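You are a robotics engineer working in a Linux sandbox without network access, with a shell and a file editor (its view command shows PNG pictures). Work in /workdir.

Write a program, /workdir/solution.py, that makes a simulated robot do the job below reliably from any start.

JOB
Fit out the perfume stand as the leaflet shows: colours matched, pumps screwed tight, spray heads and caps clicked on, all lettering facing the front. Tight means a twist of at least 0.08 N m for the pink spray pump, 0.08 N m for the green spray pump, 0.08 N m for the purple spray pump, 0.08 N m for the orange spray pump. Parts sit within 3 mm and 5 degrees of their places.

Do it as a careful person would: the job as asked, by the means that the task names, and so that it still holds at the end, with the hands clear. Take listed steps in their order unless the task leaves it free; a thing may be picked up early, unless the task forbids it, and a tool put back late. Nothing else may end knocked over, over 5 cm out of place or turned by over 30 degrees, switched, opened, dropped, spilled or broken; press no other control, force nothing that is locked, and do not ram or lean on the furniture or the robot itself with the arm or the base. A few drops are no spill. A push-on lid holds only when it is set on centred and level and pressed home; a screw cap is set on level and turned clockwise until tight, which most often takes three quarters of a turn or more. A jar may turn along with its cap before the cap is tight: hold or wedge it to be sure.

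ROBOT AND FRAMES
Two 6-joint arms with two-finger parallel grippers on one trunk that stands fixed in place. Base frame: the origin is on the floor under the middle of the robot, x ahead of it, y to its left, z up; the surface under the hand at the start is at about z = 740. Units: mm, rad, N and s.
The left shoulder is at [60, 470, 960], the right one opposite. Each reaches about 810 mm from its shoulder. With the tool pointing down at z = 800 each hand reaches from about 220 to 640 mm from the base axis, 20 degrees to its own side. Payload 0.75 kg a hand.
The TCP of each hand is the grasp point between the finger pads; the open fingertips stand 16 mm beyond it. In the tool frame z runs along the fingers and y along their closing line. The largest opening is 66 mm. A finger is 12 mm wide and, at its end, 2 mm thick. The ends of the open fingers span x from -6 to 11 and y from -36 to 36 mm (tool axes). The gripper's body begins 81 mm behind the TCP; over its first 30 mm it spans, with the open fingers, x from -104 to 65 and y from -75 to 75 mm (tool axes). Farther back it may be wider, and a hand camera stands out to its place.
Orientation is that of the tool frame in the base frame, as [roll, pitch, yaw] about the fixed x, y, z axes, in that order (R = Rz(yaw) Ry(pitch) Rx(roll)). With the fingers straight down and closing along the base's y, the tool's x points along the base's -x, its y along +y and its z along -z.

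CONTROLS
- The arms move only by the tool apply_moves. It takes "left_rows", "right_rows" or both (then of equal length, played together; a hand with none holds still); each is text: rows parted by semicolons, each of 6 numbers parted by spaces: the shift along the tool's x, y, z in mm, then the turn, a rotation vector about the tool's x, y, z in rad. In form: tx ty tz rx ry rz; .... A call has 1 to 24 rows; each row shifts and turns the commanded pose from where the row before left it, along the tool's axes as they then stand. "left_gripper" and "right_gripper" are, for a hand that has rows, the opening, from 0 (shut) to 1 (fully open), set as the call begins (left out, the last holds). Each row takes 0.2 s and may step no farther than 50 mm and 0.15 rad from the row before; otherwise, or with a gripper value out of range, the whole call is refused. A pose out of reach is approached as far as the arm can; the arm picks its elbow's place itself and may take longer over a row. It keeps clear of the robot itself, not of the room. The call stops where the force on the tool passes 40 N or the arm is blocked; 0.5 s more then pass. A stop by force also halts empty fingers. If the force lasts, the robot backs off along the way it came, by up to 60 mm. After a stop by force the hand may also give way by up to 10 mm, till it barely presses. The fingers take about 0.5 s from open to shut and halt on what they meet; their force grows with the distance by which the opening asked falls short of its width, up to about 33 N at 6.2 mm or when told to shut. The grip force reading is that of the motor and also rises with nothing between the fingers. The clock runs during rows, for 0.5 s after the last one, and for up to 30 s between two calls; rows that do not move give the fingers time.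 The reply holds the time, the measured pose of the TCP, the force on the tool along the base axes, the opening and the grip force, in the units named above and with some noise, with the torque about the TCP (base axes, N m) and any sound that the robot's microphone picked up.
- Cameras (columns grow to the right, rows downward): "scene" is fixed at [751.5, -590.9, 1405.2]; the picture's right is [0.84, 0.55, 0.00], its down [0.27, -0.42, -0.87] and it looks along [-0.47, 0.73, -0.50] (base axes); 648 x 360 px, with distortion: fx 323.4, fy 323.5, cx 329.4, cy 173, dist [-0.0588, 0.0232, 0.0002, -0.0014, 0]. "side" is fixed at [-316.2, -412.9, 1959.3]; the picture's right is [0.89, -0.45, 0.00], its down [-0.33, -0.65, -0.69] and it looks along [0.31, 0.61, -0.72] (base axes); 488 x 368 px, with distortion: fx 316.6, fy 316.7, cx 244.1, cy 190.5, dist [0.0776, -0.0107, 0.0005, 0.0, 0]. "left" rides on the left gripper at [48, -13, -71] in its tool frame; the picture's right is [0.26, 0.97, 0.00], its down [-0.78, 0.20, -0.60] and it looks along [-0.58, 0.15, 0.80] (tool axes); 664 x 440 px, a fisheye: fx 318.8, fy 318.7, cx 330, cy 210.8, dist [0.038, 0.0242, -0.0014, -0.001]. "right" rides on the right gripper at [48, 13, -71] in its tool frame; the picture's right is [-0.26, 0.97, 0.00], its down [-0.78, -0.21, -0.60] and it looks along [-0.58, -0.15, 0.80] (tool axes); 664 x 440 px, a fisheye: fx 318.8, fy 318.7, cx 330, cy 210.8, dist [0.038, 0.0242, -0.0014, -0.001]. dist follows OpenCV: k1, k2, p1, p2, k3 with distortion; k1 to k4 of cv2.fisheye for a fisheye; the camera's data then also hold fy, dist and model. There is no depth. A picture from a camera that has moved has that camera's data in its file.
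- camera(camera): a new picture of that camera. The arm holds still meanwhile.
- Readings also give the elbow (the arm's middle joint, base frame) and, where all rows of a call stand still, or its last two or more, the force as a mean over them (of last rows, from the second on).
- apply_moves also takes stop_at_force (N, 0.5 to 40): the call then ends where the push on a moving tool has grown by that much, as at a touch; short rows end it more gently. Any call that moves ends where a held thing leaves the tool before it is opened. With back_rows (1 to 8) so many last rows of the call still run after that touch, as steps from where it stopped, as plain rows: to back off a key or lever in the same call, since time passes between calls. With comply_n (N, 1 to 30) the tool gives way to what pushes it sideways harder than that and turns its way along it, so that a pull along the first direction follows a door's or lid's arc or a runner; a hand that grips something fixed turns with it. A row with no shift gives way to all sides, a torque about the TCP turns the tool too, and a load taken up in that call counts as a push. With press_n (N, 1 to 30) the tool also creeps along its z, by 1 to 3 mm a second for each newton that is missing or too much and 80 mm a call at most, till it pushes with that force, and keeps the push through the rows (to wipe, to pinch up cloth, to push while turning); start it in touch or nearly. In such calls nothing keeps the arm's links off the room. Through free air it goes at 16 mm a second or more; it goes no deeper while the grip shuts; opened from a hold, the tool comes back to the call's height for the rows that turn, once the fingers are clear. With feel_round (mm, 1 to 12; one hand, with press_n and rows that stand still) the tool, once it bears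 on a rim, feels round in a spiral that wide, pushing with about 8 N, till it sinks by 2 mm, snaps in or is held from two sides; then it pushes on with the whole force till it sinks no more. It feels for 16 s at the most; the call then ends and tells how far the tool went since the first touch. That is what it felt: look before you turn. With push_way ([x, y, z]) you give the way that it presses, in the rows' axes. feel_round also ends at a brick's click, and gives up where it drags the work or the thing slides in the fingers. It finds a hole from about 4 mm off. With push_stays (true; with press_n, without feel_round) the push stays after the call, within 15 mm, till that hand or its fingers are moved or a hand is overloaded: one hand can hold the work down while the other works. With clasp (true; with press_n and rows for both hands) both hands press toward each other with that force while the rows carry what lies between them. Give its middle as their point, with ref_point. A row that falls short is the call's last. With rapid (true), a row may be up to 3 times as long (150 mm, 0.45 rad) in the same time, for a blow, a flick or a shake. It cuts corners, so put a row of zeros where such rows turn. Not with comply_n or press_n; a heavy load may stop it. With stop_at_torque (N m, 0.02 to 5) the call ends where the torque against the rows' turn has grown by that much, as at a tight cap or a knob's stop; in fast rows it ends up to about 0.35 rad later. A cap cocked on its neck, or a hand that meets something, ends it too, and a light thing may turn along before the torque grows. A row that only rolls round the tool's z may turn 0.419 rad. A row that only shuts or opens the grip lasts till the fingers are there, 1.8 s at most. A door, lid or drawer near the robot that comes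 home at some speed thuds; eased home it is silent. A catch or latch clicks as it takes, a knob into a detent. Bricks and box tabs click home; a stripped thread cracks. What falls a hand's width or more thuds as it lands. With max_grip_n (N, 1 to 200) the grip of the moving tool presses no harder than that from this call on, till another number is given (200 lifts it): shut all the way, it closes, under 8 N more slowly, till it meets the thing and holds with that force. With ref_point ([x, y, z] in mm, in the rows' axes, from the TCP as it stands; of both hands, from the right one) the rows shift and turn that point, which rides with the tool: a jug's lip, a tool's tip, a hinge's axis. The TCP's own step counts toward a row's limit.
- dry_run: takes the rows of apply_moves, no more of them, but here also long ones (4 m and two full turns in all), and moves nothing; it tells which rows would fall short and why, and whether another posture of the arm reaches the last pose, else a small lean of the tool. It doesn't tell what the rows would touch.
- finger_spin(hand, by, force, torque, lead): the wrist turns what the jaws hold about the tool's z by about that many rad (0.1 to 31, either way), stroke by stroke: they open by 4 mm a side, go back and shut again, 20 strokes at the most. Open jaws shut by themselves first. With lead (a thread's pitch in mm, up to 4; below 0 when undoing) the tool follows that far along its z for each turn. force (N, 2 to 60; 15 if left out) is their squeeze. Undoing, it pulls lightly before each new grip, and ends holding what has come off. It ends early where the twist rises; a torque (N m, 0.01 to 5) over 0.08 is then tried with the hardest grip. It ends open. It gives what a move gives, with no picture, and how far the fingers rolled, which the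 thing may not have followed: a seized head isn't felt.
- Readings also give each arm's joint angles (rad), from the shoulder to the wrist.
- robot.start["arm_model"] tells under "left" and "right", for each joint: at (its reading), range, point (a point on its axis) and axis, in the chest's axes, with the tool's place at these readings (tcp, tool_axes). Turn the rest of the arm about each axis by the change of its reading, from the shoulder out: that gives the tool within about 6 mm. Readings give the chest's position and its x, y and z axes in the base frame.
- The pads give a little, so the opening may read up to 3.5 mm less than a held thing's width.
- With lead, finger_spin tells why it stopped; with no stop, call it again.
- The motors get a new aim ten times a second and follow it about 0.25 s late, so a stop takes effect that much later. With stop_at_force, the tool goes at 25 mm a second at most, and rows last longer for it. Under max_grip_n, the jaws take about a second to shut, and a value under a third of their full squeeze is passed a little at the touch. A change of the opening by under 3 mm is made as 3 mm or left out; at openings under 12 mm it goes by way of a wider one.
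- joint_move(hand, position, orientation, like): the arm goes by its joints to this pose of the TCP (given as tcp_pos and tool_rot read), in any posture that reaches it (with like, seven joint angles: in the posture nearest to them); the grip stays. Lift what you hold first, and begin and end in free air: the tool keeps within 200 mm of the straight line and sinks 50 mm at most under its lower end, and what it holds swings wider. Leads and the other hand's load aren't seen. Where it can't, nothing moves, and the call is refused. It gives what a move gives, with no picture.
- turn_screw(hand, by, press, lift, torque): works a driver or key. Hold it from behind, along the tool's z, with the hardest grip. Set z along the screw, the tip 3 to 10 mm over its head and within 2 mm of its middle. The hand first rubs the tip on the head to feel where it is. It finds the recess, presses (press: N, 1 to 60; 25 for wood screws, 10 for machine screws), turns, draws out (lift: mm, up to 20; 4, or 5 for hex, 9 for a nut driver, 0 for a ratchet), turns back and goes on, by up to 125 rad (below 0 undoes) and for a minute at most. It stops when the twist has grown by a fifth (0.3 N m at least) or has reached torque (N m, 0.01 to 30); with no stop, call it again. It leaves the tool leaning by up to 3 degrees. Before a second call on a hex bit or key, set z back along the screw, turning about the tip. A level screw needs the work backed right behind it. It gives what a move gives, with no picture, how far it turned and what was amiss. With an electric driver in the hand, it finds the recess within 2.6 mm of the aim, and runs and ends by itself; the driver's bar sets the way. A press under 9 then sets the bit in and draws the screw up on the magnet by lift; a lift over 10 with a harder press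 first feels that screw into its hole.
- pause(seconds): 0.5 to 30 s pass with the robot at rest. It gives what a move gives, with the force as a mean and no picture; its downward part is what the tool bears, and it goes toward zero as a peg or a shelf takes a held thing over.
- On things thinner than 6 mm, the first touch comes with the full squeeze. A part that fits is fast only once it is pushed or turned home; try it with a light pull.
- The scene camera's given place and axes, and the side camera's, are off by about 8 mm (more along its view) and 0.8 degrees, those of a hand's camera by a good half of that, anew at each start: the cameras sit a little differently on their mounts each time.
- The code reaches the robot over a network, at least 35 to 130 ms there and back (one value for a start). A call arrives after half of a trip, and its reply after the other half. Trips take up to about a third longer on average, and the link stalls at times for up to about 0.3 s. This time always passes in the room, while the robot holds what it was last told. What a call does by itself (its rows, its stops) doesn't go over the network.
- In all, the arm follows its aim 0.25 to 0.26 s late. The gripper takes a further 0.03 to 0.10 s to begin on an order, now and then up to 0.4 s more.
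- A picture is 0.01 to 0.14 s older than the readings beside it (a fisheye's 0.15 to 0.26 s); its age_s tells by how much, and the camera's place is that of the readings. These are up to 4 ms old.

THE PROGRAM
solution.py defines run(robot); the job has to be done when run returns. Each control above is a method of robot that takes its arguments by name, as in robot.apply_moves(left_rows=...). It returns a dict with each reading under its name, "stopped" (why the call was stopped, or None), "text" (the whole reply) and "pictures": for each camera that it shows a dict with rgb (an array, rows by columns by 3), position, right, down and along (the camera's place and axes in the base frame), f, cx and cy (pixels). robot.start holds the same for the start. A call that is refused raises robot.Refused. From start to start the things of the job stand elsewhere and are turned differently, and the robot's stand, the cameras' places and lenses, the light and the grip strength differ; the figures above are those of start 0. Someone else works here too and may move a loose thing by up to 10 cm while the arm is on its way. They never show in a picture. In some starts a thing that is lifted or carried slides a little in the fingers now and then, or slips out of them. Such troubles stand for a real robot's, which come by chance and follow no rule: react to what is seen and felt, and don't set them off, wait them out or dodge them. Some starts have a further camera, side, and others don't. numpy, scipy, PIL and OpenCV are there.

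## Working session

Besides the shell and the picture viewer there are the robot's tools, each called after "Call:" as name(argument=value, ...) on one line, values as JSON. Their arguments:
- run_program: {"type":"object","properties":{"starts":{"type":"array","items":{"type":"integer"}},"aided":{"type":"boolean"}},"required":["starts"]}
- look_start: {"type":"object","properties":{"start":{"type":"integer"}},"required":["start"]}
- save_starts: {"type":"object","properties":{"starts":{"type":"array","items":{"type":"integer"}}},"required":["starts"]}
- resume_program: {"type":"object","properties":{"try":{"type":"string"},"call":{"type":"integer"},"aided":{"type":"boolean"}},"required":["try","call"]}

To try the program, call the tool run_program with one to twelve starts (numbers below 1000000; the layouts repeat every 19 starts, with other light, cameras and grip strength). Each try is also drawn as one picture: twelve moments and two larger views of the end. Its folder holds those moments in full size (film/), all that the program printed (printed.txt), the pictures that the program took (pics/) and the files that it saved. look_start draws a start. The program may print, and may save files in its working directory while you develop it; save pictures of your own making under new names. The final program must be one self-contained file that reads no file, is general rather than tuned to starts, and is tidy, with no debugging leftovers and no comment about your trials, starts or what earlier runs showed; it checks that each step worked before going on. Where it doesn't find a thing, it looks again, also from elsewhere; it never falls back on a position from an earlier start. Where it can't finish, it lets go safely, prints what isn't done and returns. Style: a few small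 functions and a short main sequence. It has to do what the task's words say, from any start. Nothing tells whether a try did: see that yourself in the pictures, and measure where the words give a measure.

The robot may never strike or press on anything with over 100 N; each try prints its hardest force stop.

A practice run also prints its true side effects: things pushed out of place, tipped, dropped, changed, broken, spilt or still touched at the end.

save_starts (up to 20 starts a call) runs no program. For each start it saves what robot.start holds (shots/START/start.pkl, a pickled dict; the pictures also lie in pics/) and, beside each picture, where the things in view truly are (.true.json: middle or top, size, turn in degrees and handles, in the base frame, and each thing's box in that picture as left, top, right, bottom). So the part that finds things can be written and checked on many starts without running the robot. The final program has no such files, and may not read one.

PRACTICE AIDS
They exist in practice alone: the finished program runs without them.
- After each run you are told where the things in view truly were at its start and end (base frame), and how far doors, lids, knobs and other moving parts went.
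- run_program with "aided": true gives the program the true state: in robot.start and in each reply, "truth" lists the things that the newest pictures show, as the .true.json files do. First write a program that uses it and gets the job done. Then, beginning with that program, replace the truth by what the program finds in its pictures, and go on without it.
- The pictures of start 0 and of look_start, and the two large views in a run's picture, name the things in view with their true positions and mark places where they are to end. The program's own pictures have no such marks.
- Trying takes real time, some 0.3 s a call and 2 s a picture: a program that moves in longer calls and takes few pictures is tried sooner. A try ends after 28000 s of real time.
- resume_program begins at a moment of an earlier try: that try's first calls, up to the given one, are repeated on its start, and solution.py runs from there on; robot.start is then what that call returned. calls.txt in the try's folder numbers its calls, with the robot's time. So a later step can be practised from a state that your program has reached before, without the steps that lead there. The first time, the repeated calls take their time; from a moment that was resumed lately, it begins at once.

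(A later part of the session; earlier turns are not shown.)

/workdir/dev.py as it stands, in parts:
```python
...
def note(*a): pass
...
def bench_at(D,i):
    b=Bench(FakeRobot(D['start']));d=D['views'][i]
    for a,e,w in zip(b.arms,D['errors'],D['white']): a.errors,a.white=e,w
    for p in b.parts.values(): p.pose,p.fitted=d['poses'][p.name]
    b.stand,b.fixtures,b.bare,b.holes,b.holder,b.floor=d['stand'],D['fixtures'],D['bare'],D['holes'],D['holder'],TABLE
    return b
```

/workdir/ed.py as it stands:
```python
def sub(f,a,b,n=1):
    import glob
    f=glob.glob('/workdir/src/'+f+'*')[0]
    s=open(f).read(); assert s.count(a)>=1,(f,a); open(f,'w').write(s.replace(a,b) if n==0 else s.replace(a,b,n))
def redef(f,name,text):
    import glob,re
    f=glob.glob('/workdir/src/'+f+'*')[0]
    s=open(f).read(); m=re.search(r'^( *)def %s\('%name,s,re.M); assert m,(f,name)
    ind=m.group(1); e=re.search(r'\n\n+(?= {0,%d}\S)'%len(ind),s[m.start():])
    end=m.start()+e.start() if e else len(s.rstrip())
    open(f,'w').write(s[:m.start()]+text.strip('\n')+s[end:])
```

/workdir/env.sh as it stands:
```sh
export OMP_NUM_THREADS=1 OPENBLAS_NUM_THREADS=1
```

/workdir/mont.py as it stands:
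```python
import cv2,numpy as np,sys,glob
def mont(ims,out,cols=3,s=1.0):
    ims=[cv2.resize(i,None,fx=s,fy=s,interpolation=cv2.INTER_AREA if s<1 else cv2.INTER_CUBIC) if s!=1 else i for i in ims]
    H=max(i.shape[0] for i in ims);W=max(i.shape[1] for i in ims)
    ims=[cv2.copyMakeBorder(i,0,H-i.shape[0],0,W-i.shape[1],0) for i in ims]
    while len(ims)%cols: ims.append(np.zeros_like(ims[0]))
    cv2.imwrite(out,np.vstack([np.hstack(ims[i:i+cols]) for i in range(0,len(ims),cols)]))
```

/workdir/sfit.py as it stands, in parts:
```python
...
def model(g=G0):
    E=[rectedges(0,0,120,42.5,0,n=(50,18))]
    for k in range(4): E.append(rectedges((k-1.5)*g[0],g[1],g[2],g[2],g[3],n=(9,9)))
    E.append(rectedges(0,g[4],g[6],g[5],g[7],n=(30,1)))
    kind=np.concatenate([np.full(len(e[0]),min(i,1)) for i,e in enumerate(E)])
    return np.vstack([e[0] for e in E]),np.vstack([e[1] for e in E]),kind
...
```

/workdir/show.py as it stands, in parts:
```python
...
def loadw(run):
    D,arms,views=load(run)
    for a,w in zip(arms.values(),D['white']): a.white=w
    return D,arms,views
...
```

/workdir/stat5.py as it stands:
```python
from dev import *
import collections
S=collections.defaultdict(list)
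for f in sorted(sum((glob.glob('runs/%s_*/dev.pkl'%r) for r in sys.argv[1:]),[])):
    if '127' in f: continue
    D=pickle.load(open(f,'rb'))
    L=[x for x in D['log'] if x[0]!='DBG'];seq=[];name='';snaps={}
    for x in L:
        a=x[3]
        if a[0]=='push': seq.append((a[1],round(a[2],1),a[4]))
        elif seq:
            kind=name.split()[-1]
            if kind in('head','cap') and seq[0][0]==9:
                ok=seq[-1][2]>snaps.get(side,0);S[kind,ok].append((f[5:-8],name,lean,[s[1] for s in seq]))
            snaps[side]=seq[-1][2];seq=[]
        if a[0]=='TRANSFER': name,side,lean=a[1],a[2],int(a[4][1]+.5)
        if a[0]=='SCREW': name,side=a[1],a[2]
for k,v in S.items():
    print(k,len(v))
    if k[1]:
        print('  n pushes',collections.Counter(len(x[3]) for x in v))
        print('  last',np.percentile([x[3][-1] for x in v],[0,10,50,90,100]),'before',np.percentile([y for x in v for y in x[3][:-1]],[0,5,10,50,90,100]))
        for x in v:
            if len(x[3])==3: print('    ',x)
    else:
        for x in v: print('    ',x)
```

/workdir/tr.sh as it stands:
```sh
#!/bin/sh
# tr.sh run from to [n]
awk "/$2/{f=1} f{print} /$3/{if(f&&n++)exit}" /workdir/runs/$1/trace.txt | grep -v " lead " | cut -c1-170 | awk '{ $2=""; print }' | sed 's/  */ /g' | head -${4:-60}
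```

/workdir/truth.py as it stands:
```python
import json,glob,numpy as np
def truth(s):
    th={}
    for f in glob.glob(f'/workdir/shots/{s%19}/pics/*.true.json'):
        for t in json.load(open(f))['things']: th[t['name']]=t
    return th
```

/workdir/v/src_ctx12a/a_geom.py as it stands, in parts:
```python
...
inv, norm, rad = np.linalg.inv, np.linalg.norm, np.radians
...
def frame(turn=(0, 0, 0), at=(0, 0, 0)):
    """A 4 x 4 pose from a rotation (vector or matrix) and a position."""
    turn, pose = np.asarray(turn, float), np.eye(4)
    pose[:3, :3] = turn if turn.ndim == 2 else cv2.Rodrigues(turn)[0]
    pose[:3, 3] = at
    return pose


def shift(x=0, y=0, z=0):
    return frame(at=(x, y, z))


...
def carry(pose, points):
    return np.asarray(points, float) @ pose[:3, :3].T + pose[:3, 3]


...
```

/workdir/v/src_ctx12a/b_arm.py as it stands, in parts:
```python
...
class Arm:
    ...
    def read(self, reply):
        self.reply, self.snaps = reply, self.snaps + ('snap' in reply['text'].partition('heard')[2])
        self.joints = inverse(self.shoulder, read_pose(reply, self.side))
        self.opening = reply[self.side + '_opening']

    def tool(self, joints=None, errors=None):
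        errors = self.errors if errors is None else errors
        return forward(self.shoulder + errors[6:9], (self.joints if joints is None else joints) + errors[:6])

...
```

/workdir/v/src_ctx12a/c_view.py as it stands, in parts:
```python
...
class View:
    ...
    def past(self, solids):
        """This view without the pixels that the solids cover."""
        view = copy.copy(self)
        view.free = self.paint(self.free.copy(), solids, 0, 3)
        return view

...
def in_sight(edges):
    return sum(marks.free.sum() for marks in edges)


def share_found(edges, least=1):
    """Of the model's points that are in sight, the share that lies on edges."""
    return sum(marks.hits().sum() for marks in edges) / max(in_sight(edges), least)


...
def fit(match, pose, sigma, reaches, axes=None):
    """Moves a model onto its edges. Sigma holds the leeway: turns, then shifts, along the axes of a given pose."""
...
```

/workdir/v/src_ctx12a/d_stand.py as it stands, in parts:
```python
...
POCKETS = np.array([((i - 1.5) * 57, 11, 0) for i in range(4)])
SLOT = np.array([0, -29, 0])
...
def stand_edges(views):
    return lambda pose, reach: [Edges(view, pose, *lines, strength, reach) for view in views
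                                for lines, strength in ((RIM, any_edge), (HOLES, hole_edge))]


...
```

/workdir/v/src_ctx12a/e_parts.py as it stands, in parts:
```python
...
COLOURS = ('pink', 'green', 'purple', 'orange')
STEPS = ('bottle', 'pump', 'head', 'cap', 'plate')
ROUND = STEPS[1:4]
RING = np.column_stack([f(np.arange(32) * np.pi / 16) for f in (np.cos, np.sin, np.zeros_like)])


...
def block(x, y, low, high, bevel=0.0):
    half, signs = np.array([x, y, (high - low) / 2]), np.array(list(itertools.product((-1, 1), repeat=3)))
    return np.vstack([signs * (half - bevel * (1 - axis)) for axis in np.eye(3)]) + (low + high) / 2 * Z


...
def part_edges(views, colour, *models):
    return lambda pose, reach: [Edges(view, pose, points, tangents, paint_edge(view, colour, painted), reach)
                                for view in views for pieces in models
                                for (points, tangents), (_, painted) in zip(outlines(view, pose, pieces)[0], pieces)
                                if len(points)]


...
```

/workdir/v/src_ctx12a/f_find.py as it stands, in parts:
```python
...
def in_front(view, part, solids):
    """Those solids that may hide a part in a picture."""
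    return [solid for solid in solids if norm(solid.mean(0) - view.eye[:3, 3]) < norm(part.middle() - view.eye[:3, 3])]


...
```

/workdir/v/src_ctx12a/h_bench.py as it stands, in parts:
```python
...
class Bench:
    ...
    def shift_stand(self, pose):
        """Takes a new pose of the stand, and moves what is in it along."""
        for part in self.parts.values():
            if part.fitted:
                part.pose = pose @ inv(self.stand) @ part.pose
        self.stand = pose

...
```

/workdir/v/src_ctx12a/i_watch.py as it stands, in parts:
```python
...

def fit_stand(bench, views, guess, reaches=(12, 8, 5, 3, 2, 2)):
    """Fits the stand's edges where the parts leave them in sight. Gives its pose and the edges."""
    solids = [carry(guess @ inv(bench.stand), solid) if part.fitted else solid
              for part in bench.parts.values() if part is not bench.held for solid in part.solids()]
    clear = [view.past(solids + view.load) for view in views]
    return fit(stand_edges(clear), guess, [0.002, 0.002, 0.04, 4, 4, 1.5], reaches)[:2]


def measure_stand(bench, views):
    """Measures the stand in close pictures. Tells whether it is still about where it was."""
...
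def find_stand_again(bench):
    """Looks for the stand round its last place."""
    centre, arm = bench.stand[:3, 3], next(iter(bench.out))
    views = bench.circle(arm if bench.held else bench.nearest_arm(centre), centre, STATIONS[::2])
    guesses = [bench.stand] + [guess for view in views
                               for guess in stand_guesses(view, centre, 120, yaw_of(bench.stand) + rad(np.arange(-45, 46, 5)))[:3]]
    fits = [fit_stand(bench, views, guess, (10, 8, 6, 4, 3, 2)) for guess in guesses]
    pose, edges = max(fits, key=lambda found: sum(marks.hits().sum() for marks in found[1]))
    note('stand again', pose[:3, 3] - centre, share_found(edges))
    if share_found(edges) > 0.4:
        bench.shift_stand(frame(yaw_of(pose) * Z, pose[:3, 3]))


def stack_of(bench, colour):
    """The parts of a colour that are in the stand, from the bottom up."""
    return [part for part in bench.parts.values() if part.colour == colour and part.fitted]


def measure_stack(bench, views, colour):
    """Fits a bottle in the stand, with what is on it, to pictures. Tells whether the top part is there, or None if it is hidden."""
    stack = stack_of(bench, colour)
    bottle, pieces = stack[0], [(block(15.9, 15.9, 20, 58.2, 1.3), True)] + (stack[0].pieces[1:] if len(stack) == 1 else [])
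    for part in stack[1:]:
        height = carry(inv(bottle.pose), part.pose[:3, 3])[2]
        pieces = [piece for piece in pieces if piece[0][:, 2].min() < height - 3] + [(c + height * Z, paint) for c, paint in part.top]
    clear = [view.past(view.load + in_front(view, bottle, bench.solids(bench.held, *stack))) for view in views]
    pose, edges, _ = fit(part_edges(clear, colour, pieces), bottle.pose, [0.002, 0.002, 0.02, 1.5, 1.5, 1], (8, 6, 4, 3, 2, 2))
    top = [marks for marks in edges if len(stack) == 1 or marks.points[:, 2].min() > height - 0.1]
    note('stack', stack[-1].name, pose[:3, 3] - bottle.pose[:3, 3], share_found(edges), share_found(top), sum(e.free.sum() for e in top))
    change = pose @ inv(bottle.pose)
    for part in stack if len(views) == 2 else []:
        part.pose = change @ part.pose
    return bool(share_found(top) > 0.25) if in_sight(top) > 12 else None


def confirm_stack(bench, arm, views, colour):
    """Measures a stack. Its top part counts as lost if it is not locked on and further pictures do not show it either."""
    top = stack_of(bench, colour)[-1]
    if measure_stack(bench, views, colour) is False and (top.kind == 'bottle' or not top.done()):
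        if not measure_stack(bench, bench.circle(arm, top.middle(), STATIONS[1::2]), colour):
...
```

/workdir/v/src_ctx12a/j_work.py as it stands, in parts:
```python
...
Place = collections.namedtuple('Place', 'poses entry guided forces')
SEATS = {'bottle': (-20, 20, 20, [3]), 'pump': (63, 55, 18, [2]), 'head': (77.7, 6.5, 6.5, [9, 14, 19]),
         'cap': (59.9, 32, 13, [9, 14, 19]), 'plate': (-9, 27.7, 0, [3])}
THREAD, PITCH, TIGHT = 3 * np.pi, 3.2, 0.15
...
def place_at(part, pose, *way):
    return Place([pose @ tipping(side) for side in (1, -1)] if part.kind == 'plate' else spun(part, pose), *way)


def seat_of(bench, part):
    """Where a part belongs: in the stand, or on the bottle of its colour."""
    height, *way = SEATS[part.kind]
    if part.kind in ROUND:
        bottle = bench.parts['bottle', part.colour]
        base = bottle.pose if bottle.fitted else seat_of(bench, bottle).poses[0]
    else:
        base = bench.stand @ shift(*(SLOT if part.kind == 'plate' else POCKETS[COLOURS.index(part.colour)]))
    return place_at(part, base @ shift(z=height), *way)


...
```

```bash
cd /workdir && . ./env.sh && sed -i "s/,'before',np.percentile(\[y for x in v for y in x\[3\]\[:-1\]\],\[0,5,10,50,90,100\]))/)/; s/if len(x\[3\])==3/if len(x[3])>1/; s/round(a\[2\],1)/float(round(a[2],1))/" stat5.py && timeout 500 python stat5.py 020 022 023 | cut -c1-110 | tail -42; ./tr.sh 023_start144 "TRANSFER purple head" "TRANSFER orange head" 70 | cut -c1-150
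```

```text
('head', True) 97
  n pushes Counter({1: 97})
  last [-2.9  -1.74 -0.6   0.9   1.5 ]
('cap', True) 91
  n pushes Counter({1: 91})
  last [-5.  -3.  -1.2  0.   0.9]
('head', False) 15
     ('022_start100', 'pink head', 40, [7.5, -4.6, -4.3])
     ('022_start100', 'pink head', 40, [2.6, 1.8, -0.2])
     ('023_start124', 'orange head', 0, [3.7, 1.8, -4.6])
     ('023_start124', 'orange head', 0, [-3.7, -4.1, -4.1])
     ('023_start124', 'orange head', 0, [-4.7, -5.3, -5.3])
     ('023_start124', 'orange head', 0, [-4.6, -4.9, -5.1])
     ('023_start124', 'orange head', 0, [-4.2, -4.8, -4.8])
     ('023_start130', 'green head', 0, [2.3, 1.8])
     ('023_start144', 'purple head', 40, [5.4, -11.6, -24.9])
     ('023_start144', 'purple head', 40, [-0.9, -3.8, -3.8])
     ('023_start144', 'purple head', 60, [8.0])
     ('023_start144', 'purple head', 60, [7.8])
     ('023_start144', 'purple head', 60, [7.8])
     ('023_start144', 'purple head', 60, [8.3])
     ('023_start144', 'purple head', 60, [7.8])
('cap', False) 5
     ('022_start104', 'pink cap', 0, [-4.0])
     ('022_start113', 'orange cap', 50, [1.1])
     ('022_start97', 'pink cap', 15, [-1.4])
     ('022_start99', 'orange cap', 0, [-0.2])
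     ('023_start130', 'purple cap', 50, [4.1, 2.7])
c584 v120 TRANSFER purple head right lean [40. 39.96] True [436.16 123.75 829.13]
c589 v122 locate purple head [ 1.82 3.39 -2.08] [0. 0.01 0.23] 1.73
c592 v122 glide [ 4.73 4.6 -8.12] [0.49 1.93 0.3 ]
c593 v122 glide [ -2.25 -4.97 -10.17] [0.53 1.66 1.99]
c594 v122 glide [-0.54 -1.66 -2.43] [0.2 1.21 1.08]
c595 v122 grip 12.00 24.20
c602 v124 hold purple head [ 0.82 0.15 -0.15] [0.11 4.59 0.01] [0.71] 45 12.00
c602 v124 stand [ 0.73 -0.29 0.09] [-0.02 0.01 0.09] 0.96 213
c602 v124 stack purple pump [-0.1 -0.43 0.38] 0.66 0.63 43
c604 v125 hold purple head [-0.04 0.04 0.2 ] [0. 0.01 0. ] [ 0.4 0.23 0.3 0.23 0.23 -0.1 -0.1 -0.1 -0.1 ] 0 12.00
c606 v125 glide [-3.54 -0.3 -5.86] [-0.32 -0.67 0.26]
c607 v125 glide [ -1.5 -0.4 -12.35] [0.9 0.69 3.78]
c608 v125 glide [-0.94 -0.39 -2.18] [0.69 0.76 1.41]
c609 v125 glide [-0.75 -0.66 -4.31] [0.23 0.11 1.19]
c610 v125 push 9 5.38 (-2.60 -3.70 17.80) 1
c611 v125 push 14 -11.64 (4.50 5.50 18.10) 1
c612 v125 push 19 -24.94 (8.40 10.90 21.50) 1
c618 v127 hold purple head [ 0.05 0.19 -1.8 ] [0.06 0.4 0.01] [0.61] 41 11.80
c618 v127 stand [-0.1 0.15 -0.39] [-0.01 0.01 -0.01] 0.97 218
c618 v127 stack purple pump [0.36 0.66 0.14] 0.65 0.74 39
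c620 v128 hold purple head [ 0. 0. -0.] [-0. 0. -0.] [ 0. -0.1 -0.1 -0.1 -0.1 -0.1 -0.1 -0.1 -0.1] 0 11.80
c622 v128 glide [-4.18 0.19 -8.63] [2.45 2.1 8.23]
c628 v130 hold purple head [-0.05 0.19 -1.03] [0.08 0.64 0.02] [0.66] 41 11.80
c628 v130 stand [ 0.08 -0.3 0.06] [-0.01 0. 0. ] 0.97 214
c628 v130 stack purple pump [-0.01 0.14 -0.05] 0.70 0.76 37
c630 v131 hold purple head [ 0. 0. -0.] [-0. -0. 0.] [ 0. -0.1 -0.1 -0.1 -0.1 -0.1 -0.1 -0.1 -0.1] 0 11.80
c632 v131 glide [-4.03 -0.31 -2.61] [ 0.15 -0.49 0.09]
c633 v131 glide [-0.99 -0.58 -9.71] [0.43 0.63 2.46]
c634 v131 glide [-0.19 -0.54 -1.22] [-0.01 0.07 0.12]
c635 v131 glide [-0.73 -0.09 -5.9 ] [0.03 0.14 1.57]
c636 v131 push 9 -0.87 (5.90 5.20 15.60) 1
c637 v131 push 14 -3.84 (-1.30 -2.90 17.90) 1
c638 v131 push 19 -3.79 (16.90 22.60 24.60) 1
c639 v131 TEXT stopped in row 2 (right hand): the force on the tool passed its limit at 40 N (the readings are from after the stop); the commanded pos
c639 v131 TROUBLE the right arm was stopped in row 2 (right hand): the force on the tool passed its limit at 40 N (the readings are from after the sto
c640 v131 TEXT None stops so far: 1, the hardest at 40 N
c641 v131 TEXT None stops so far: 1, the hardest at 40 N
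c642 v131 TEXT None stops so far: 1, the hardest at 40 N
c643 v131 TEXT None stops so far: 1, the hardest at 40 N
c644 v131 TEXT None stops so far: 1, the hardest at 40 N
c645 v131 TEXT None stops so far: 1, the hardest at 40 N
c646 v132 hold purple head [-0.05 -0.09 -0.03] [ 0.01 0.63 -0. ] [0.54 0.52 0.22 0.32 0.42 0.1 0.23 0.26 0.06] 25 11.80
c647 v132 TEXT None stops so far: 1, the hardest at 40 N
c648 v132 TEXT None stops so far: 1, the hardest at 40 N
c648 v132 glide [6.76 4.4 1.16] [-1.76 0.4 -0.51]
c649 v132 TEXT None stops so far: 1, the hardest at 40 N
c649 v132 glide [ 2.4 1.4 -7.06] [-0.38 -1.3 0.09]
c650 v132 TEXT None stops so far: 1, the hardest at 40 N
c650 v132 push 2 2.23 (-6.00 -8.50 9.40) 1
c651 v132 TEXT None stops so far: 1, the hardest at 40 N
c652 v132 TEXT None stops so far: 1, the hardest at 40 N
c653 v132 TEXT None stops so far: 1, the hardest at 40 N
c653 v132 plan 1.30
c653 v132 TRANSFER purple head left lean [4.92 5.02] True [437.14 123.68 829.35]
c654 v132 TEXT None stops so far: 1, the hardest at 40 N
c655 v132 TEXT None stops so far: 1, the hardest at 40 N
c656 v132 TEXT None stops so far: 1, the hardest at 40 N
c658 v133 TEXT None stops so far: 1, the hardest at 40 N
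c659 v134 locate purple head [ 1.5 -2.09 0.3 ] [-0. 0. 0.07] -0.18
c659 v134 TROUBLE the purple head is not where it was
c660 v134 TEXT None stops so far: 1, the hardest at 40 N
c661 v134 TEXT None stops so far: 1, the hardest at 40 N
c662 v134 TEXT None stops so far: 1, the hardest at 40 N
c663 v134 TEXT None stops so far: 1, the hardest at 40 N
c665 v135 TEXT None stops so far: 1, the hardest at 40 N
c667 v136 TEXT None stops so far: 1, the hardest at 40 N
c669 v137 TEXT None stops so far: 1, the hardest at 40 N
c671 v138 TEXT None stops so far: 1, the hardest at 40 N
c672 v139 identify purple head ([366.96 28.13 745.62] [ 0.93 0.37 -0. ]) [-0. 0.]
c672 v139 plan 6.00
```

```bash
cd /workdir && . ./env.sh && cat ed.py && cat > e1.py <<'EOF'
from ed import *
redef('i_','fit_stand','''def stack_of(bench, colour):
    """The parts of a colour that are in the stand, from the bottom up."""
    return [part for part in bench.parts.values() if part.colour == colour and part.fitted]


def stack_edges(bench, views, colour, origin):
    """The outline of a bottle in the stand and of what is on it, as a model in the frame of a given pose."""
    stack = stack_of(bench, colour)
    bottle, pieces = stack[0], [(block(15.9, 15.9, 20, 58.2, 1.3), True)] + (stack[0].pieces[1:] if len(stack) == 1 else [])
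    for part in stack[1:]:
        height = carry(inv(bottle.pose), part.pose[:3, 3])[2]
        pieces = [piece for piece in pieces if piece[0][:, 2].min() < height - 3] + [(c + height * Z, paint) for c, paint in part.top]
    clear = [view.past(view.load + in_front(view, bottle, bench.solids(bench.held, *stack))) for view in views]
    return part_edges(clear, colour, [(carry(inv(origin) @ bottle.pose, corners), paint) for corners, paint in pieces])


def fit_stand(bench, views, guess, reach=12):
    """Fits the stand with its bottles, and then its own edges where those leave them in sight. Gives its pose and the edges."""
    solids = [carry(guess @ inv(bench.stand), solid) if part.fitted else solid
              for part in bench.parts.values() if part is not bench.held for solid in part.solids()]
    own = stand_edges([view.past(solids + view.load) for view in views])
    models = [own] + [stack_edges(bench, views, colour, bench.stand) for colour in COLOURS if stack_of(bench, colour)]
    pose = fit(lambda *trial: [edges for model in models for edges in model(*trial)],
               guess, [0.002, 0.002, 0.04, 4, 4, 1.5], (reach, 8, 5, 3))[0]
    return fit(own, pose, [0.002, 0.002, 0.01, 1, 1, 1], (2, 2))[:2]
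''')
s=open('src/i_watch.py').read()
a=s.rindex('def stack_of');b=s.index('def measure_stack')
s=s[:a]+s[b:]
open('src/i_watch.py','w').write(s)
redef('i_','measure_stack','''def measure_stack(bench, views, colour):
    """Fits a bottle in the stand, with what is on it, to pictures. Tells whether the top part is there, or None if it is hidden."""
    stack = stack_of(bench, colour)
    before, height = stack[0].pose, carry(inv(stack[0].pose), stack[-1].pose[:3, 3])[2]
    pose, edges, _ = fit(stack_edges(bench, views, colour, before), before, [0.002, 0.002, 0.02, 1.5, 1.5, 1], (8, 6, 4, 3, 2, 2))
    top = [marks for marks in edges if marks.points[:, 2].min() > height - 0.1]
    note('stack', stack[-1].name, pose[:3, 3] - before[:3, 3], share_found(edges), share_found(top), sum(e.free.sum() for e in top))
    for part in stack if len(views) == 2 else []:
        part.pose = pose @ inv(before) @ part.pose
    return bool(share_found(top) > 0.25) if in_sight(top) > 12 else None
''')
sub('i_',"fit_stand(bench, views, guess, (10, 8, 6, 4, 3, 2))","fit_stand(bench, views, guess)")
sub('i_',"guess, reach=12):","guess):")
sub('i_',"(reach, 8, 5, 3))[0]","(12, 8, 5, 3))[0]")
EOF
python e1.py && cat show.py | head -30 && cat > t72.py <<'EOF'
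import dev
from show import *
def old_fit(bench, views, guess, reaches=(12, 8, 5, 3, 2, 2)):
    solids = [carry(guess @ inv(bench.stand), solid) if part.fitted else solid
              for part in bench.parts.values() if part is not bench.held for solid in part.solids()]
    clear = [view.past(solids + view.load) for view in views]
    return fit(stand_edges(clear), guess, [0.002, 0.002, 0.04, 4, 4, 1.5], reaches)[:2]
rng=np.random.default_rng(0);R=[]
for run in sys.argv[1:]:
    D,arms,views=loadw(run)
    L=[x for x in D['log'] if x[0]!='DBG' and x[3][0]=='stand']
    for x in L[4::2]:
        ids=[x[2]-2,x[2]-1];d=D['views'][ids[1]]
        if views[ids[0]].arm is not views[ids[1]].arm: continue
        b=bench_at(D,ids[1]);b.held=next((p for p in b.parts.values() if p.name==d['held']),None);b.hold=d['hold']
        vs=[views[i] for i in ids]
        for v in vs: v.load=[] if b.held is None else [carry(v.arm.tool(v.joints)@b.hold,c) for c,_ in b.held.pieces]
        true=D['stand'];row=[]
        s0=b.stand;t=time.time()
        for f in (old_fit,fit_stand):
            for e in ((0,0),(4,1),(-4,-1)):
                b.shift_stand(true@shift(*e))
                p,E=f(b,vs,b.stand);row.append([*(inv(true)@p)[:2,3],share_found(E)])
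        row=np.array(row);R.append(row)
        if np.ptp(row[:,:2],axis=0).max()>1.2: print(run,ids,d['held'],'x',row[:,0],'y',row[:,1],row[:,2],round(time.time()-t,1))
R=np.array(R);print(len(R),'old spread',np.percentile(np.ptp(R[:,:3,0],axis=1),[50,90,99]),'new',np.percentile(np.ptp(R[:,3:,0],axis=1),[50,90,99]),'diff',np.percentile(norm(R[:,0,:2]-R[:,3,:2],axis=1),[50,90,99]))
EOF
(timeout 550 python t72.py 023_start127 023_start144 > v/a.txt 2>&1 & timeout 550 python t72.py 023_start123 023_start128 023_start130 > v/b.txt 2>&1; wait); cat v/a.txt v/b.txt | cut -c1-200
```

```text
def sub(f,a,b,n=1):
    import glob
    f=glob.glob('/workdir/src/'+f+'*')[0]
    s=open(f).read(); assert s.count(a)>=1,(f,a); open(f,'w').write(s.replace(a,b) if n==0 else s.replace(a,b,n))
def redef(f,name,text):
    import glob,re
    f=glob.glob('/workdir/src/'+f+'*')[0]
    s=open(f).read(); m=re.search(r'^( *)def %s\('%name,s,re.M); assert m,(f,name)
    ind=m.group(1); e=re.search(r'\n\n+(?= {0,%d}\S)'%len(ind),s[m.start():])
    end=m.start()+e.start() if e else len(s.rstrip())
    open(f,'w').write(s[:m.start()]+text.strip('\n')+s[end:])
# show.py run part mm view... : crops round a part with its believed outline and the labels
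from dev import *
PAL=np.array([(180,100,255),(0,200,0),(200,0,130),(0,128,255),(0,215,255),(140,180,210),(110,110,110),(255,255,255),(0,0,0)],'u1')
def loadw(run):
    D,arms,views=load(run)
    for a,w in zip(arms.values(),D['white']): a.white=w
    return D,arms,views
def tiles(D,views,name,mm,ids,size=300,pose=None):
    col,kind=name.split();p=Part(kind,col);ims=[];lab=[]
    for i in ids:
        v=views[i];d=D['views'][i]
        P=pose if pose is not None else (v.arm.tool(v.joints)@d['hold'] if d['held']==name else d['poses'][name][0])
        if P is None: P=next(x['poses'][name][0] for x in D['views'][i::-1]+D['views'][i:] if x['poses'][name][0] is not None)
        p.pose=P
        im=draw(v,part_edges([v],col,p.pieces)(P,2),2)
        ims.append(crop(v,p.middle(),mm,size,im,2));cv2.putText(ims[-1],str(i),(3,14),0,.5,(0,0,255),1)
        v.labels_at(np.zeros(2));L=PAL[np.where(v.free>0,v.labels['all'],8)]
        lab.append(crop(v,p.middle(),mm,size,L))
    return np.vstack([np.hstack(ims),np.hstack(lab)])
if __name__=='__main__':
    rows=[]
    for spec in sys.argv[1:]:
        run,name,mm,ids=spec.split(':');D,arms,views=loadw(run);rows.append(tiles(D,views,name.replace('_',' '),float(mm),list(map(int,ids.split(',')))))
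    W=max(r.shape[1] for r in rows)
    cv2.imwrite('v/show.png',np.vstack([np.pad(r,((0,0),(0,W-r.shape[1]),(0,0))) for r in rows]))
```

```bash
cd /workdir && . ./env.sh && cat > t73.py <<'EOF'
import dev
from show import *
import cProfile,pstats
run=sys.argv[1];ids=list(map(int,sys.argv[2:]))
t=time.time();D,arms,views=loadw(run);print('load',time.time()-t);b=bench_at(D,ids[1]);d=D['views'][ids[1]]
b.held=next((p for p in b.parts.values() if p.name==d['held']),None);b.hold=d['hold']
vs=[views[i] for i in ids]
for v in vs: v.load=[] if b.held is None else [carry(v.arm.tool(v.joints)@b.hold,c) for c,_ in b.held.pieces]
pr=cProfile.Profile();pr.enable()
p,E=fit_stand(b,vs,b.stand);pr.disable();print((inv(D['stand'])@p)[:3,3],(inv(b.stand)@p)[:3,3],share_found(E))
pstats.Stats(pr).sort_stats('cumtime').print_stats(14)
EOF
timeout 200 python t73.py 023_start127 142 143 | cut -c1-140 | grep -v '^$'; nproc; uptime; ps aux --sort=-%cpu | head -4 | cut -c1-150
```

```text
load 2.6673476696014404
[-0.34 -0.38 -0.3 ] [-0.12 -0.17 -0.36] 0.8676470588235294
         243759 function calls in 0.315 seconds
   Ordered by: cumulative time
   List reduced from 175 to 14 due to restriction <14>
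   ncalls  tottime  percall  cumtime  percall filename:lineno(function)
        1    0.000    0.000    0.315    0.315 <string>:1394(fit_stand)
        2    0.000    0.000    0.284    0.142 <string>:429(fit)
        5    0.000    0.000    0.233    0.047 <string>:1400(<lambda>)
       20    0.001    0.000    0.217    0.011 <string>:652(<lambda>)
      147    0.011    0.000    0.120    0.001 <string>:385(__init__)
       40    0.046    0.001    0.118    0.003 <string>:581(outlines)
      115    0.003    0.000    0.067    0.001 <string>:641(strength)
        6    0.001    0.000    0.044    0.007 <string>:367(least_squares)
       42    0.002    0.000    0.043    0.001 <string>:439(<lambda>)
      115    0.001    0.000    0.041    0.000 <string>:627(labels_of)
      230    0.027    0.000    0.040    0.000 <string>:618(sorted_by_tint)
     7345    0.032    0.000    0.032    0.000 {method 'reduce' of 'numpy.ufunc' objects}
     1526    0.015    0.000    0.029    0.000 <string>:335(lens)
      262    0.004    0.000    0.026    0.000 <string>:417(contrast)
1
 20:21:45 up  9:06,  0 users,  load average: 3.43, 3.21, 1.78
USER       PID %CPU %MEM    VSZ   RSS TTY      STAT START   TIME COMMAND
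root        51  1.5  0.0      0     0 ?        S    11:15   8:18 [kswapd0]
root         1  0.3  0.3  67476 14756 ?        S<Ll 11:15   1:55 /process_api --firecracker-init --addr 0.0.0.0:2024 --max-ws-buffer-size 32768 --bloc
```

```bash
cd /workdir && . ./env.sh && free -m | head -2; for r in 023_start127 023_start144 023_start123; do timeout 170 python -u t72.py $r 2>&1 | cut -c1-200; done
```

```text
               total        used        free      shared  buff/cache   available
Mem:            3984         482        3421          13         303        3502
023_start127 [112, 113] None x [0.31 0.36 1.49 0.13 0.14 1.43] y [-0.12 -0.12 -0.1  -0.07 -0.07 -0.06] [0.94 0.94 0.88 0.95 0.94 0.87] 0.7
023_start127 [142, 143] green head x [ 6.74  7.39  0.47 -0.36 -0.35  0.28] y [-0.04  0.1  -0.   -0.39 -0.36 -0.12] [0.7  0.73 0.93 0.86 0.88 0.93] 0.8
023_start127 [148, 149] green head x [ 1.05  8.74  1.01 -0.3   0.34 -1.36] y [ 0.1   0.06  0.07 -0.5  -0.25 -0.96] [0.96 0.77 0.96 0.91 0.86 0.82] 0.8
023_start127 [154, 155] green head x [ 0.35 12.35  0.31 -0.21 -0.24 -0.23] y [-0.41 -0.54 -0.44 -0.44 -0.45 -0.46] [0.95 0.59 0.93 0.95 0.91 0.95] 0.8
023_start127 [251, 252] green head x [ 0.62  0.69  0.57  0.85  0.86 -0.71] y [-0.38 -0.37 -0.39 -0.38 -0.38 -0.39] [0.94 0.93 0.9  0.92 0.93 0.82] 0.8
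023_start127 [257, 258] green head x [ 0.3   0.53  0.23  0.54  0.73 -2.86] y [-0.36 -0.34 -0.36 -0.35 -0.34 -0.3 ] [0.97 0.94 0.96 0.98 0.95 0.87] 0.8
023_start127 [263, 264] green head x [ 0.11  0.16  0.04  0.47  0.54 -3.89] y [-0.11 -0.11 -0.11 -0.09 -0.08 -0.07] [0.95 0.9  0.95 0.97 0.95 0.86] 0.8
023_start127 [272, 273] green head x [ 0.31  0.36  0.26  0.55  0.51 -4.35] y [-0.26 -0.26 -0.27 -0.28 -0.29 -0.24] [0.94 0.9  0.94 0.92 0.89 0.82] 0.8
023_start127 [278, 279] green head x [ 0.44  0.55  0.38  0.65  0.67 -4.11] y [-0.43 -0.42 -0.44 -0.43 -0.43 -0.41] [0.96 0.9  0.96 0.94 0.9  0.85] 0.8
35 old spread [ 0.3   1.08 10.57] new [0.21 2.84 4.86] diff [0.19 0.57 5.2 ]
023_start144 [100, 101] orange pump x [ 0.03  4.06 -0.04  0.09 -0.03  0.06] y [-1.08 -0.94 -1.18 -0.7  -0.5  -0.84] [0.85 0.68 0.73 0.78 0.56 0.91] 0.8
023_start144 [196, 197] purple cap x [0.26 0.3  1.78 0.42 0.39 0.69] y [-0.18 -0.18 -0.17 -0.18 -0.18 -0.19] [0.99 0.98 0.88 0.99 0.97 0.85] 0.7
17 old spread [0.3  1.06 3.69] new [0.08 0.35 0.56] diff [0.2  0.62 0.72]
023_start123 [143, 144] purple head x [ 0.05 -1.48  1.41  0.12  0.09  1.39] y [-0.14 -0.15 -0.14 -0.16 -0.16 -0.15] [0.91 0.87 0.87 0.91 0.88 0.87] 0.8
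023_start123 [172, 173] purple cap x [ 0.54  0.98  0.59 -0.3  -0.33 -0.23] y [-0.42 -0.46 -0.45 -0.34 -0.34 -0.36] [0.96 0.94 0.96 0.94 0.89 0.93] 0.8
17 old spread [0.09 0.59 2.52] new [0.06 0.25 1.15] diff [0.13 0.44 0.78]
```

```bash
cd /workdir && . ./env.sh && cat > e1.py <<'EOF'
from ed import *
sub('i_','''def stack_edges(bench, views, colour, origin):
    """The outline of a bottle in the stand and of what is on it, as a model in the frame of a given pose."""''','''def stack_edges(bench, views, colour):
    """The outline of a bottle in its pocket and of what is on it, in the frame of the stand."""''')
sub('i_',"[(carry(inv(origin) @ bottle.pose, corners), paint) for corners, paint in pieces])","[(carry(POCKET[colour], corners), paint) for corners, paint in pieces])")
sub('i_',"stack_edges(bench, views, colour, bench.stand) for colour","stack_edges(bench, views, colour) for colour")
redef('i_','measure_stack','''def measure_stack(bench, views, colour):
    """Fits a bottle in the stand, with what is on it, to pictures. Tells whether the top part is there, or None if it is hidden."""
    stack = stack_of(bench, colour)
    stand, edges, _ = fit(stack_edges(bench, views, colour), bench.stand, [0.002, 0.002, 0.02, 1.5, 1.5, 1], (8, 6, 4, 3, 2, 2),
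                          bench.stand @ POCKET[colour])
    change = stand @ POCKET[colour] @ inv(stack[0].pose)
    top = [marks for marks in edges if marks.points[:, 2].min() > (inv(stand) @ change @ stack[-1].pose)[2, 3] - 0.1]
    note('stack', stack[-1].name, (change @ stack[0].pose - stack[0].pose)[:3, 3], share_found(edges), share_found(top), sum(e.free.sum() for e in top))
    for part in stack if len(views) == 2 else []:
        part.pose = change @ part.pose
    return bool(share_found(top) > 0.25) if in_sight(top) > 12 else None
''')
sub('e_',"ROUND = STEPS[1:4]\n","ROUND = STEPS[1:4]\nPOCKET = {colour: shift(*middle - 20 * Z) for colour, middle in zip(COLOURS, POCKETS)}\n")
redef('j_','seat_of','''def seat_of(bench, part):
    """Where a part belongs: in the stand, or on the bottle of its colour."""
    height, *way = SEATS[part.kind]
    base = bench.stand @ (shift(*SLOT) if part.kind == 'plate' else POCKET[part.colour])
    if part.kind in ROUND and bench.parts['bottle', part.colour].fitted:
        base = bench.parts['bottle', part.colour].pose
    return place_at(part, base @ shift(z=height), *way)
''')
sub('j_',"'bottle': (-20, 20, 20, [3])","'bottle': (0, 20, 20, [3])")
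sub('j_',"(77.7, 6.5, 6.5, [9, 14, 19])","(77.7, 6.5, 6.5, [9, 13])")
sub('j_',"(59.9, 32, 13, [9, 14, 19])","(59.9, 32, 13, [9, 13])")
sub('j_',"""                return pose
    except Blocked:""","""                return pose
            if not 0 < left < 4.5:
                return None
    except Blocked:""")
EOF
python e1.py; for r in 023_start127 023_start144 023_start130; do timeout 170 python -u t72.py $r 2>&1 | cut -c1-200; done
```

```text
023_start127 [112, 113] None x [0.31 0.36 1.49 0.05 0.02 0.06] y [-0.12 -0.12 -0.1  -0.08 -0.08 -0.08] [0.94 0.94 0.88 0.95 0.94 0.86] 0.7
023_start127 [142, 143] green head x [ 6.74  7.39  0.47 -0.59 -0.6  -0.46] y [-0.04  0.1  -0.   -0.27 -0.36 -0.19] [0.7  0.73 0.93 0.92 0.89 0.87] 0.8
023_start127 [148, 149] green head x [ 1.05  8.74  1.01 -0.24 -0.25 -0.03] y [ 0.1   0.06  0.07 -0.14 -0.27 -0.08] [0.96 0.77 0.96 0.9  0.85 0.88] 0.8
023_start127 [154, 155] green head x [ 0.35 12.35  0.31 -0.59 -0.6  -0.62] y [-0.41 -0.54 -0.44 -0.56 -0.57 -0.58] [0.95 0.59 0.93 0.94 0.89 0.93] 0.8
023_start127 [308, 309] purple head x [ 0.16 -0.18  0.76 -0.17 -0.68 -0.19] y [-0.57 -0.68 -0.24 -0.68 -0.85 -0.67] [0.99 0.85 0.95 0.97 0.85 0.86] 0.9
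35 old spread [ 0.3   1.08 10.57] new [0.05 0.42 0.67] diff [0.29 0.77 5.29]
023_start144 [100, 101] orange pump x [ 0.03  4.06 -0.04  0.08  0.05  0.08] y [-1.08 -0.94 -1.18 -1.05 -1.04 -1.09] [0.85 0.68 0.73 0.95 0.67 0.82] 0.9
023_start144 [196, 197] purple cap x [0.26 0.3  1.78 0.26 0.23 0.48] y [-0.18 -0.18 -0.17 -0.16 -0.15 -0.16] [0.99 0.98 0.88 0.99 0.97 0.88] 0.7
17 old spread [0.3  1.06 3.69] new [0.06 0.32 0.51] diff [0.11 0.5  0.74]
023_start130 [57, 58] pink pump x [-0.48 -1.49 -0.38 -0.24 -0.64 -0.23] y [-0.44  0.94 -0.58 -0.57 -0.09 -0.59] [0.97 0.82 0.98 0.97 0.74 0.98] 0.6
023_start130 [70, 71] None x [-0.19 -0.14  1.27  0.01  0.03  1.22] y [-0.39 -0.39 -0.41 -0.33 -0.33 -0.36] [0.88 0.87 0.83 0.89 0.89 0.84] 0.8
023_start130 [77, 78] None x [-0.53 -1.25  0.75 -0.3  -0.54  0.73] y [-0.45 -0.45 -0.44 -0.41 -0.42 -0.41] [0.94 0.91 0.89 0.94 0.88 0.89] 0.9
023_start130 [97, 98] green head x [-0.25 -0.2   1.08 -0.16 -0.15  1.06] y [-0.53 -0.53 -0.55 -0.51 -0.52 -0.54] [0.91 0.91 0.9  0.92 0.91 0.9 ] 0.9
023_start130 [107, 108] orange head x [-0.05 -0.03  1.55 -0.04 -0.05 -0.05] y [-0.54 -0.55 -0.51 -0.47 -0.47 -0.47] [0.94 0.91 0.88 0.94 0.93 0.91] 0.9
023_start130 [117, 118] green cap x [-0.26 -0.18  1.3  -0.17 -0.17  1.26] y [-0.36 -0.37 -0.35 -0.34 -0.35 -0.33] [0.95 0.93 0.89 0.95 0.93 0.9 ] 0.8
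023_start130 [152, 153] orange cap x [-0.47 -0.44  1.12 -0.5  -0.49 -0.49] y [-0.51 -0.51 -0.49 -0.47 -0.47 -0.47] [0.87 0.88 0.78 0.88 0.88 0.86] 0.7
13 old spread [1.11 1.6  1.95] new [0.02 1.26 1.41] diff [0.07 0.23 0.27]
```

```bash
cd /workdir && . ./env.sh && cat > t74.py <<'EOF'
import dev
from show import *
run=sys.argv[1];R=[]
D,arms,views=loadw(run);notes=[]
dev.note=lambda *a:notes.append(a)
L=[x for x in D['log'] if x[0]!='DBG']
for n,x in enumerate(L):
    if x[3][0]!='stack' or L[n-1][3][0]!='stand' or L[n-1][2]!=x[2]: continue
    ids=[x[2]-2,x[2]-1];d=D['views'][ids[1]]
    if views[ids[0]].arm is not views[ids[1]].arm or x[2]>=len(views): continue
    b=bench_at(D,ids[1]);b.held=next((p for p in b.parts.values() if p.name==d['held']),None);b.hold=D['views'][x[2]]['hold'] if b.held else None
    vs=[views[i] for i in ids];col=x[3][1].split()[0]
    for v in vs: v.load=[] if b.held is None else [carry(v.arm.tool(v.joints)@b.hold,c) for c,_ in b.held.pieces]
    measure_stand(b,vs);r=measure_stack(b,vs,col)
    old=D['views'][x[2]]['poses'][col+' bottle'][0]
    if old is None: continue
    e=(b.parts['bottle',col].pose-old)[:3,3];R.append([*e,notes[-1][3]-x[3][3],notes[-1][4]-x[3][4],notes[-1][4]])
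    if norm(e[:2])>0.6 or not r: print(run,ids,x[3][1],d['held'],e,r,np.array(notes[-1][3:]),np.array(x[3][3:]))
R=np.array(R);print(run,len(R),'mean',R.mean(0),'sd',R.std(0))
EOF
for r in 023_start127 023_start144 023_start130 023_start123 023_start128; do timeout 110 python -u t74.py $r 2>&1 | cut -c1-160 | tail -9; done
```

```text
023_start127 [293, 294] purple pump purple head [-0.01 -0.12 -1.2 ] False [ 0.23  0.06 33.  ] [ 0.25  0.12 33.  ]
023_start127 [296, 297] purple pump purple head [ 0.39 -0.33 -1.78] False [ 0.24  0.   23.  ] [ 0.22  0.   23.  ]
023_start127 [299, 300] purple pump purple head [ 0.2   0.07 -0.62] False [ 0.25  0.06 31.  ] [ 0.26  0.06 31.  ]
023_start127 [305, 306] purple pump purple head [ 0.18  0.04 -0.4 ] False [ 0.27  0.03 35.  ] [ 0.28  0.03 35.  ]
023_start127 [308, 309] purple pump purple head [ 0.15  0.09 -0.2 ] False [ 0.24  0.03 35.  ] [ 0.26  0.03 35.  ]
023_start127 [311, 312] purple pump purple head [-0.01  0.18  0.13] False [ 0.22  0.   35.  ] [ 0.25  0.   35.  ]
023_start127 [314, 315] purple pump purple head [-0.07  0.16 -0.02] False [ 0.22  0.   35.  ] [ 0.25  0.   35.  ]
023_start127 [317, 318] purple pump purple head [0.07 0.13 0.04] False [ 0.23  0.   35.  ] [ 0.24  0.   35.  ]
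023_start127 61 mean [ 0.2   0.67 -1.1   0.01  0.03  0.25] sd [0.39 3.3  1.05 0.12 0.15 0.31]
023_start144 [199, 200] purple head purple cap [ 0.21  0.05 -0.06] None [ 0.77  1.   11.  ] [ 0.78  1.   11.  ]
023_start144 33 mean [ 0.09  0.04 -0.14 -0.03 -0.03  0.79] sd [0.11 0.13 0.2  0.03 0.04 0.15]
023_start130 [117, 118] green head green cap [ 0.06  0.1  -0.71] None [0.61 1.   8.  ] [0.63 1.   7.  ]
023_start130 [152, 153] orange head orange cap [-0.17  0.   -0.43] None [0.52 0.   8.  ] [0.57 0.   8.  ]
023_start130 25 mean [-0.03  0.09 -0.23 -0.01 -0.02  0.73] sd [0.12 0.13 0.21 0.02 0.04 0.21]
023_start123 26 mean [ 0.09  0.07 -0.13 -0.02 -0.03  0.84] sd [0.1  0.1  0.19 0.02 0.04 0.13]
023_start128 27 mean [ 0.02  0.03 -0.08 -0.01  0.    0.94] sd [0.08 0.08 0.13 0.02 0.04 0.06]
```

```bash
cd /workdir && grep -h " stack " runs/02[23]_*/trace.txt /dev/null | wc -l; for f in runs/02[23]_*/trace.txt; do case $f in *127*) continue;; esac; grep " stack " $f | awk -v f=$f '{ if (($(NF-1)<0.3 && $NF>12) || $(NF-2)<0.42) print substr(f,6,13), $0}'; done | sed 's/np.float64//g; s/np.int64//g' | cut -c1-140 | head -40
```

```text
662
022_start106/ c294 t487 v74 stack pink pump [-0.16  0.12 -0.11] 0.38 0.68 53
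023_start123/ c350 t564 v89 stack orange bottle [-1.1  -1.48 -2.3 ] 0.41 0.41 166
023_start129/ c428 t769 v103 stack purple bottle [ 0.77 -0.13  0.29] 0.16 0.16 113
023_start129/ c436 t785 v107 stack purple bottle [ 2.35  5.19 -1.56] 0.41 0.41 234
023_start129/ c448 t798 v110 stack purple bottle [-0.71 -0.92  0.18] 0.10 0.10 105
023_start129/ c456 t814 v114 stack purple bottle [-1.26 -0.5  -1.69] 0.13 0.13 263
023_start130/ c177 t306 v55 stack orange bottle [-1.09 -0.09 -0.28] 0.37 0.37 182
023_start163/ c310 t504 v81 stack pink pump [-0.44  0.59 -0.59] 0.41 0.60 65
```

```bash
cd /workdir && . ./env.sh && ./tr.sh 023_start124 "TRANSFER orange head" "TRANSFER pink cap" 60 | grep -v "glide\|stand\|stack" | cut -c1-170; for f in runs/02[23]_*/trace.txt; do grep " hold " $f | grep -v plate | sed 's/np.float64//g; s/np.int64//g' | awk -v f=$f '{print substr(f,6,12), $0}'; done | python -c "
import sys,re
n=0
for l in sys.stdin:
    g=re.findall(r'\[([^\]]*)\]',l);sh=list(map(float,g[2].split()));cnt=int(l.split()[-2]);n+=1
    if max(sh)<0.4 and cnt>12: print(l.split(' [')[0],max(sh),cnt,l.split()[-1][:4])
print(n)" | head -50
```

```text
c548 v114 TRANSFER orange head right lean [0.01 0.12] True [261.13 -9.63 828.98]
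c552 v116 locate orange head [-0.01 1.24 1.25] [-0. 0. -1.48] 1.68
c557 v116 grip 12.00 23.80
c562 v118 hold orange head [ 0.83 -0.08 0.07] [-0.05 1.37 0. ] [0.98] 50 12.00
c564 v119 hold orange head [ 0.26 -0.02 -0.28] [-0.08 0.08 0. ] [1.] 25 12.00
c570 v119 push 9 3.71 (2.60 7.60 19.30) 3
c571 v119 push 14 1.80 (4.70 12.50 24.30) 3
c572 v119 push 19 -4.60 (3.60 7.90 22.80) 3
c578 v121 hold orange head [ 0.34 -0.01 2.1 ] [-0. -0.14 -0. ] [ 0.13 0.06 0.02 0.07 0.02 0.02 -0.1 -0.1 0.02] 48 11.40
c580 v122 hold orange head [ 0.32 -0. 2.02] [ 0. -0.11 -0. ] [ 0.17 0.07 0.02 0.02 0.02 0.02 -0.1 -0.1 0.02] 24 11.40
c585 v122 push 9 -3.72 (0.70 0.50 11.00) 3
c586 v122 push 14 -4.10 (3.40 7.20 20.20) 3
c587 v122 push 19 -4.09 (3.50 4.80 24.20) 3
c593 v124 hold orange head [ 0.34 -0.01 2.1 ] [-0. -0.12 0. ] [ 0.12 0.06 0.02 0.07 0.02 0.02 -0.1 -0.1 0.02] 48 11.40
c595 v125 hold orange head [ 0.32 -0. 2.04] [ 0. -0.11 -0. ] [ 0.12 0.06 0.02 0.06 0.02 0.02 -0.1 -0.1 0.02] 24 11.40
c600 v125 push 9 -4.70 (3.30 6.80 10.80) 3
c601 v125 push 14 -5.27 (3.40 9.50 19.60) 3
c602 v125 push 19 -5.26 (1.60 2.70 22.50) 3
c608 v127 hold orange head [0.32 0.01 2.01] [-0. -0.08 0. ] [ 0.12 0.02 0.05 0.06 0.02 0.03 -0.1 -0.1 0.02] 48 11.40
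c610 v128 hold orange head [0.31 0.01 2.02] [-0. -0.1 0. ] [ 0.13 0.02 0.07 0.07 0.02 0.03 -0.1 -0.1 0.02] 24 11.40
c615 v128 push 9 -4.57 (0.40 -1.30 8.80) 3
c616 v128 push 14 -4.95 (4.00 7.10 18.90) 3
c617 v128 push 19 -5.06 (2.70 7.60 24.60) 3
c623 v130 hold orange head [0.28 0.02 1.91] [ 0. -0.06 0. ] [ 0.15 0.02 0.07 0.06 0.03 0.05 -0.1 -0.1 -0.1 ] 58 11.40
c625 v131 hold orange head [0.28 0.01 1.87] [ 0. -0.08 0. ] [ 0.13 0.02 0.07 0.07 0.02 0.03 -0.1 -0.1 -0.1 ] 21 11.40
c630 v131 push 9 -4.17 (-0.10 2.10 10.50) 3
c631 v131 push 14 -4.75 (4.40 10.80 20.00) 3
c632 v131 push 19 -4.82 (6.40 16.50 26.90) 3
c634 v131 TROUBLE the orange head does not go into its seat
c638 v132 hold orange head [0.3 0.01 2.02] [-0. -0.1 0. ] [ 0.12 0.02 0.07 0.02 0.02 0.03 -0.1 -0.1 -0.1 ] 30 11.40
022_start100 c529 t863 v111 hold pink head 0.29 58 11.5
022_start96/ c543 t888 v123 hold purple head 0.3 74 11.9
023_start123 c167 t303 v51 hold purple bottle 0.39 216 31.3
023_start124 c578 t937 v121 hold orange head 0.13 48 11.4
023_start124 c580 t939 v122 hold orange head 0.17 24 11.4
023_start124 c593 t954 v124 hold orange head 0.12 48 11.4
023_start124 c595 t956 v125 hold orange head 0.12 24 11.4
023_start124 c608 t971 v127 hold orange head 0.12 48 11.4
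023_start124 c610 t973 v128 hold orange head 0.13 24 11.4
023_start124 c623 t988 v130 hold orange head 0.15 58 11.4
023_start124 c625 t989 v131 hold orange head 0.13 21 11.4
023_start124 c638 t1007 v132 hold orange head 0.12 30 11.4
023_start127 c137 t254 v47 hold purple bottle 0.28 247 13.8
023_start127 c139 t256 v48 hold purple bottle 0.32 134 13.8
023_start127 c149 t267 v50 hold purple bottle 0.23 270 13.9
023_start127 c151 t269 v51 hold purple bottle 0.18 143 13.9
023_start127 c159 t278 v53 hold purple bottle 0.23 282 15.0
023_start127 c161 t280 v54 hold purple bottle 0.19 132 13.9
023_start127 c169 t290 v56 hold purple bottle 0.2 262 14.5
023_start127 c171 t292 v57 hold purple bottle 0.21 130 14.2
023_start127 c179 t301 v59 hold purple bottle 0.14 259 14.2
023_start127 c181 t303 v60 hold purple bottle 0.22 127 14.2
023_start127 c354 t548 v97 hold orange bottle 0.35 354 31.3
023_start129 c138 t252 v49 hold purple bottle 0.29 190 31.4
023_start129 c164 t297 v53 hold purple bottle 0.01 155 31.4
023_start144 c760 t1257 v159 hold purple head 0.39 90 12.0
1225
```

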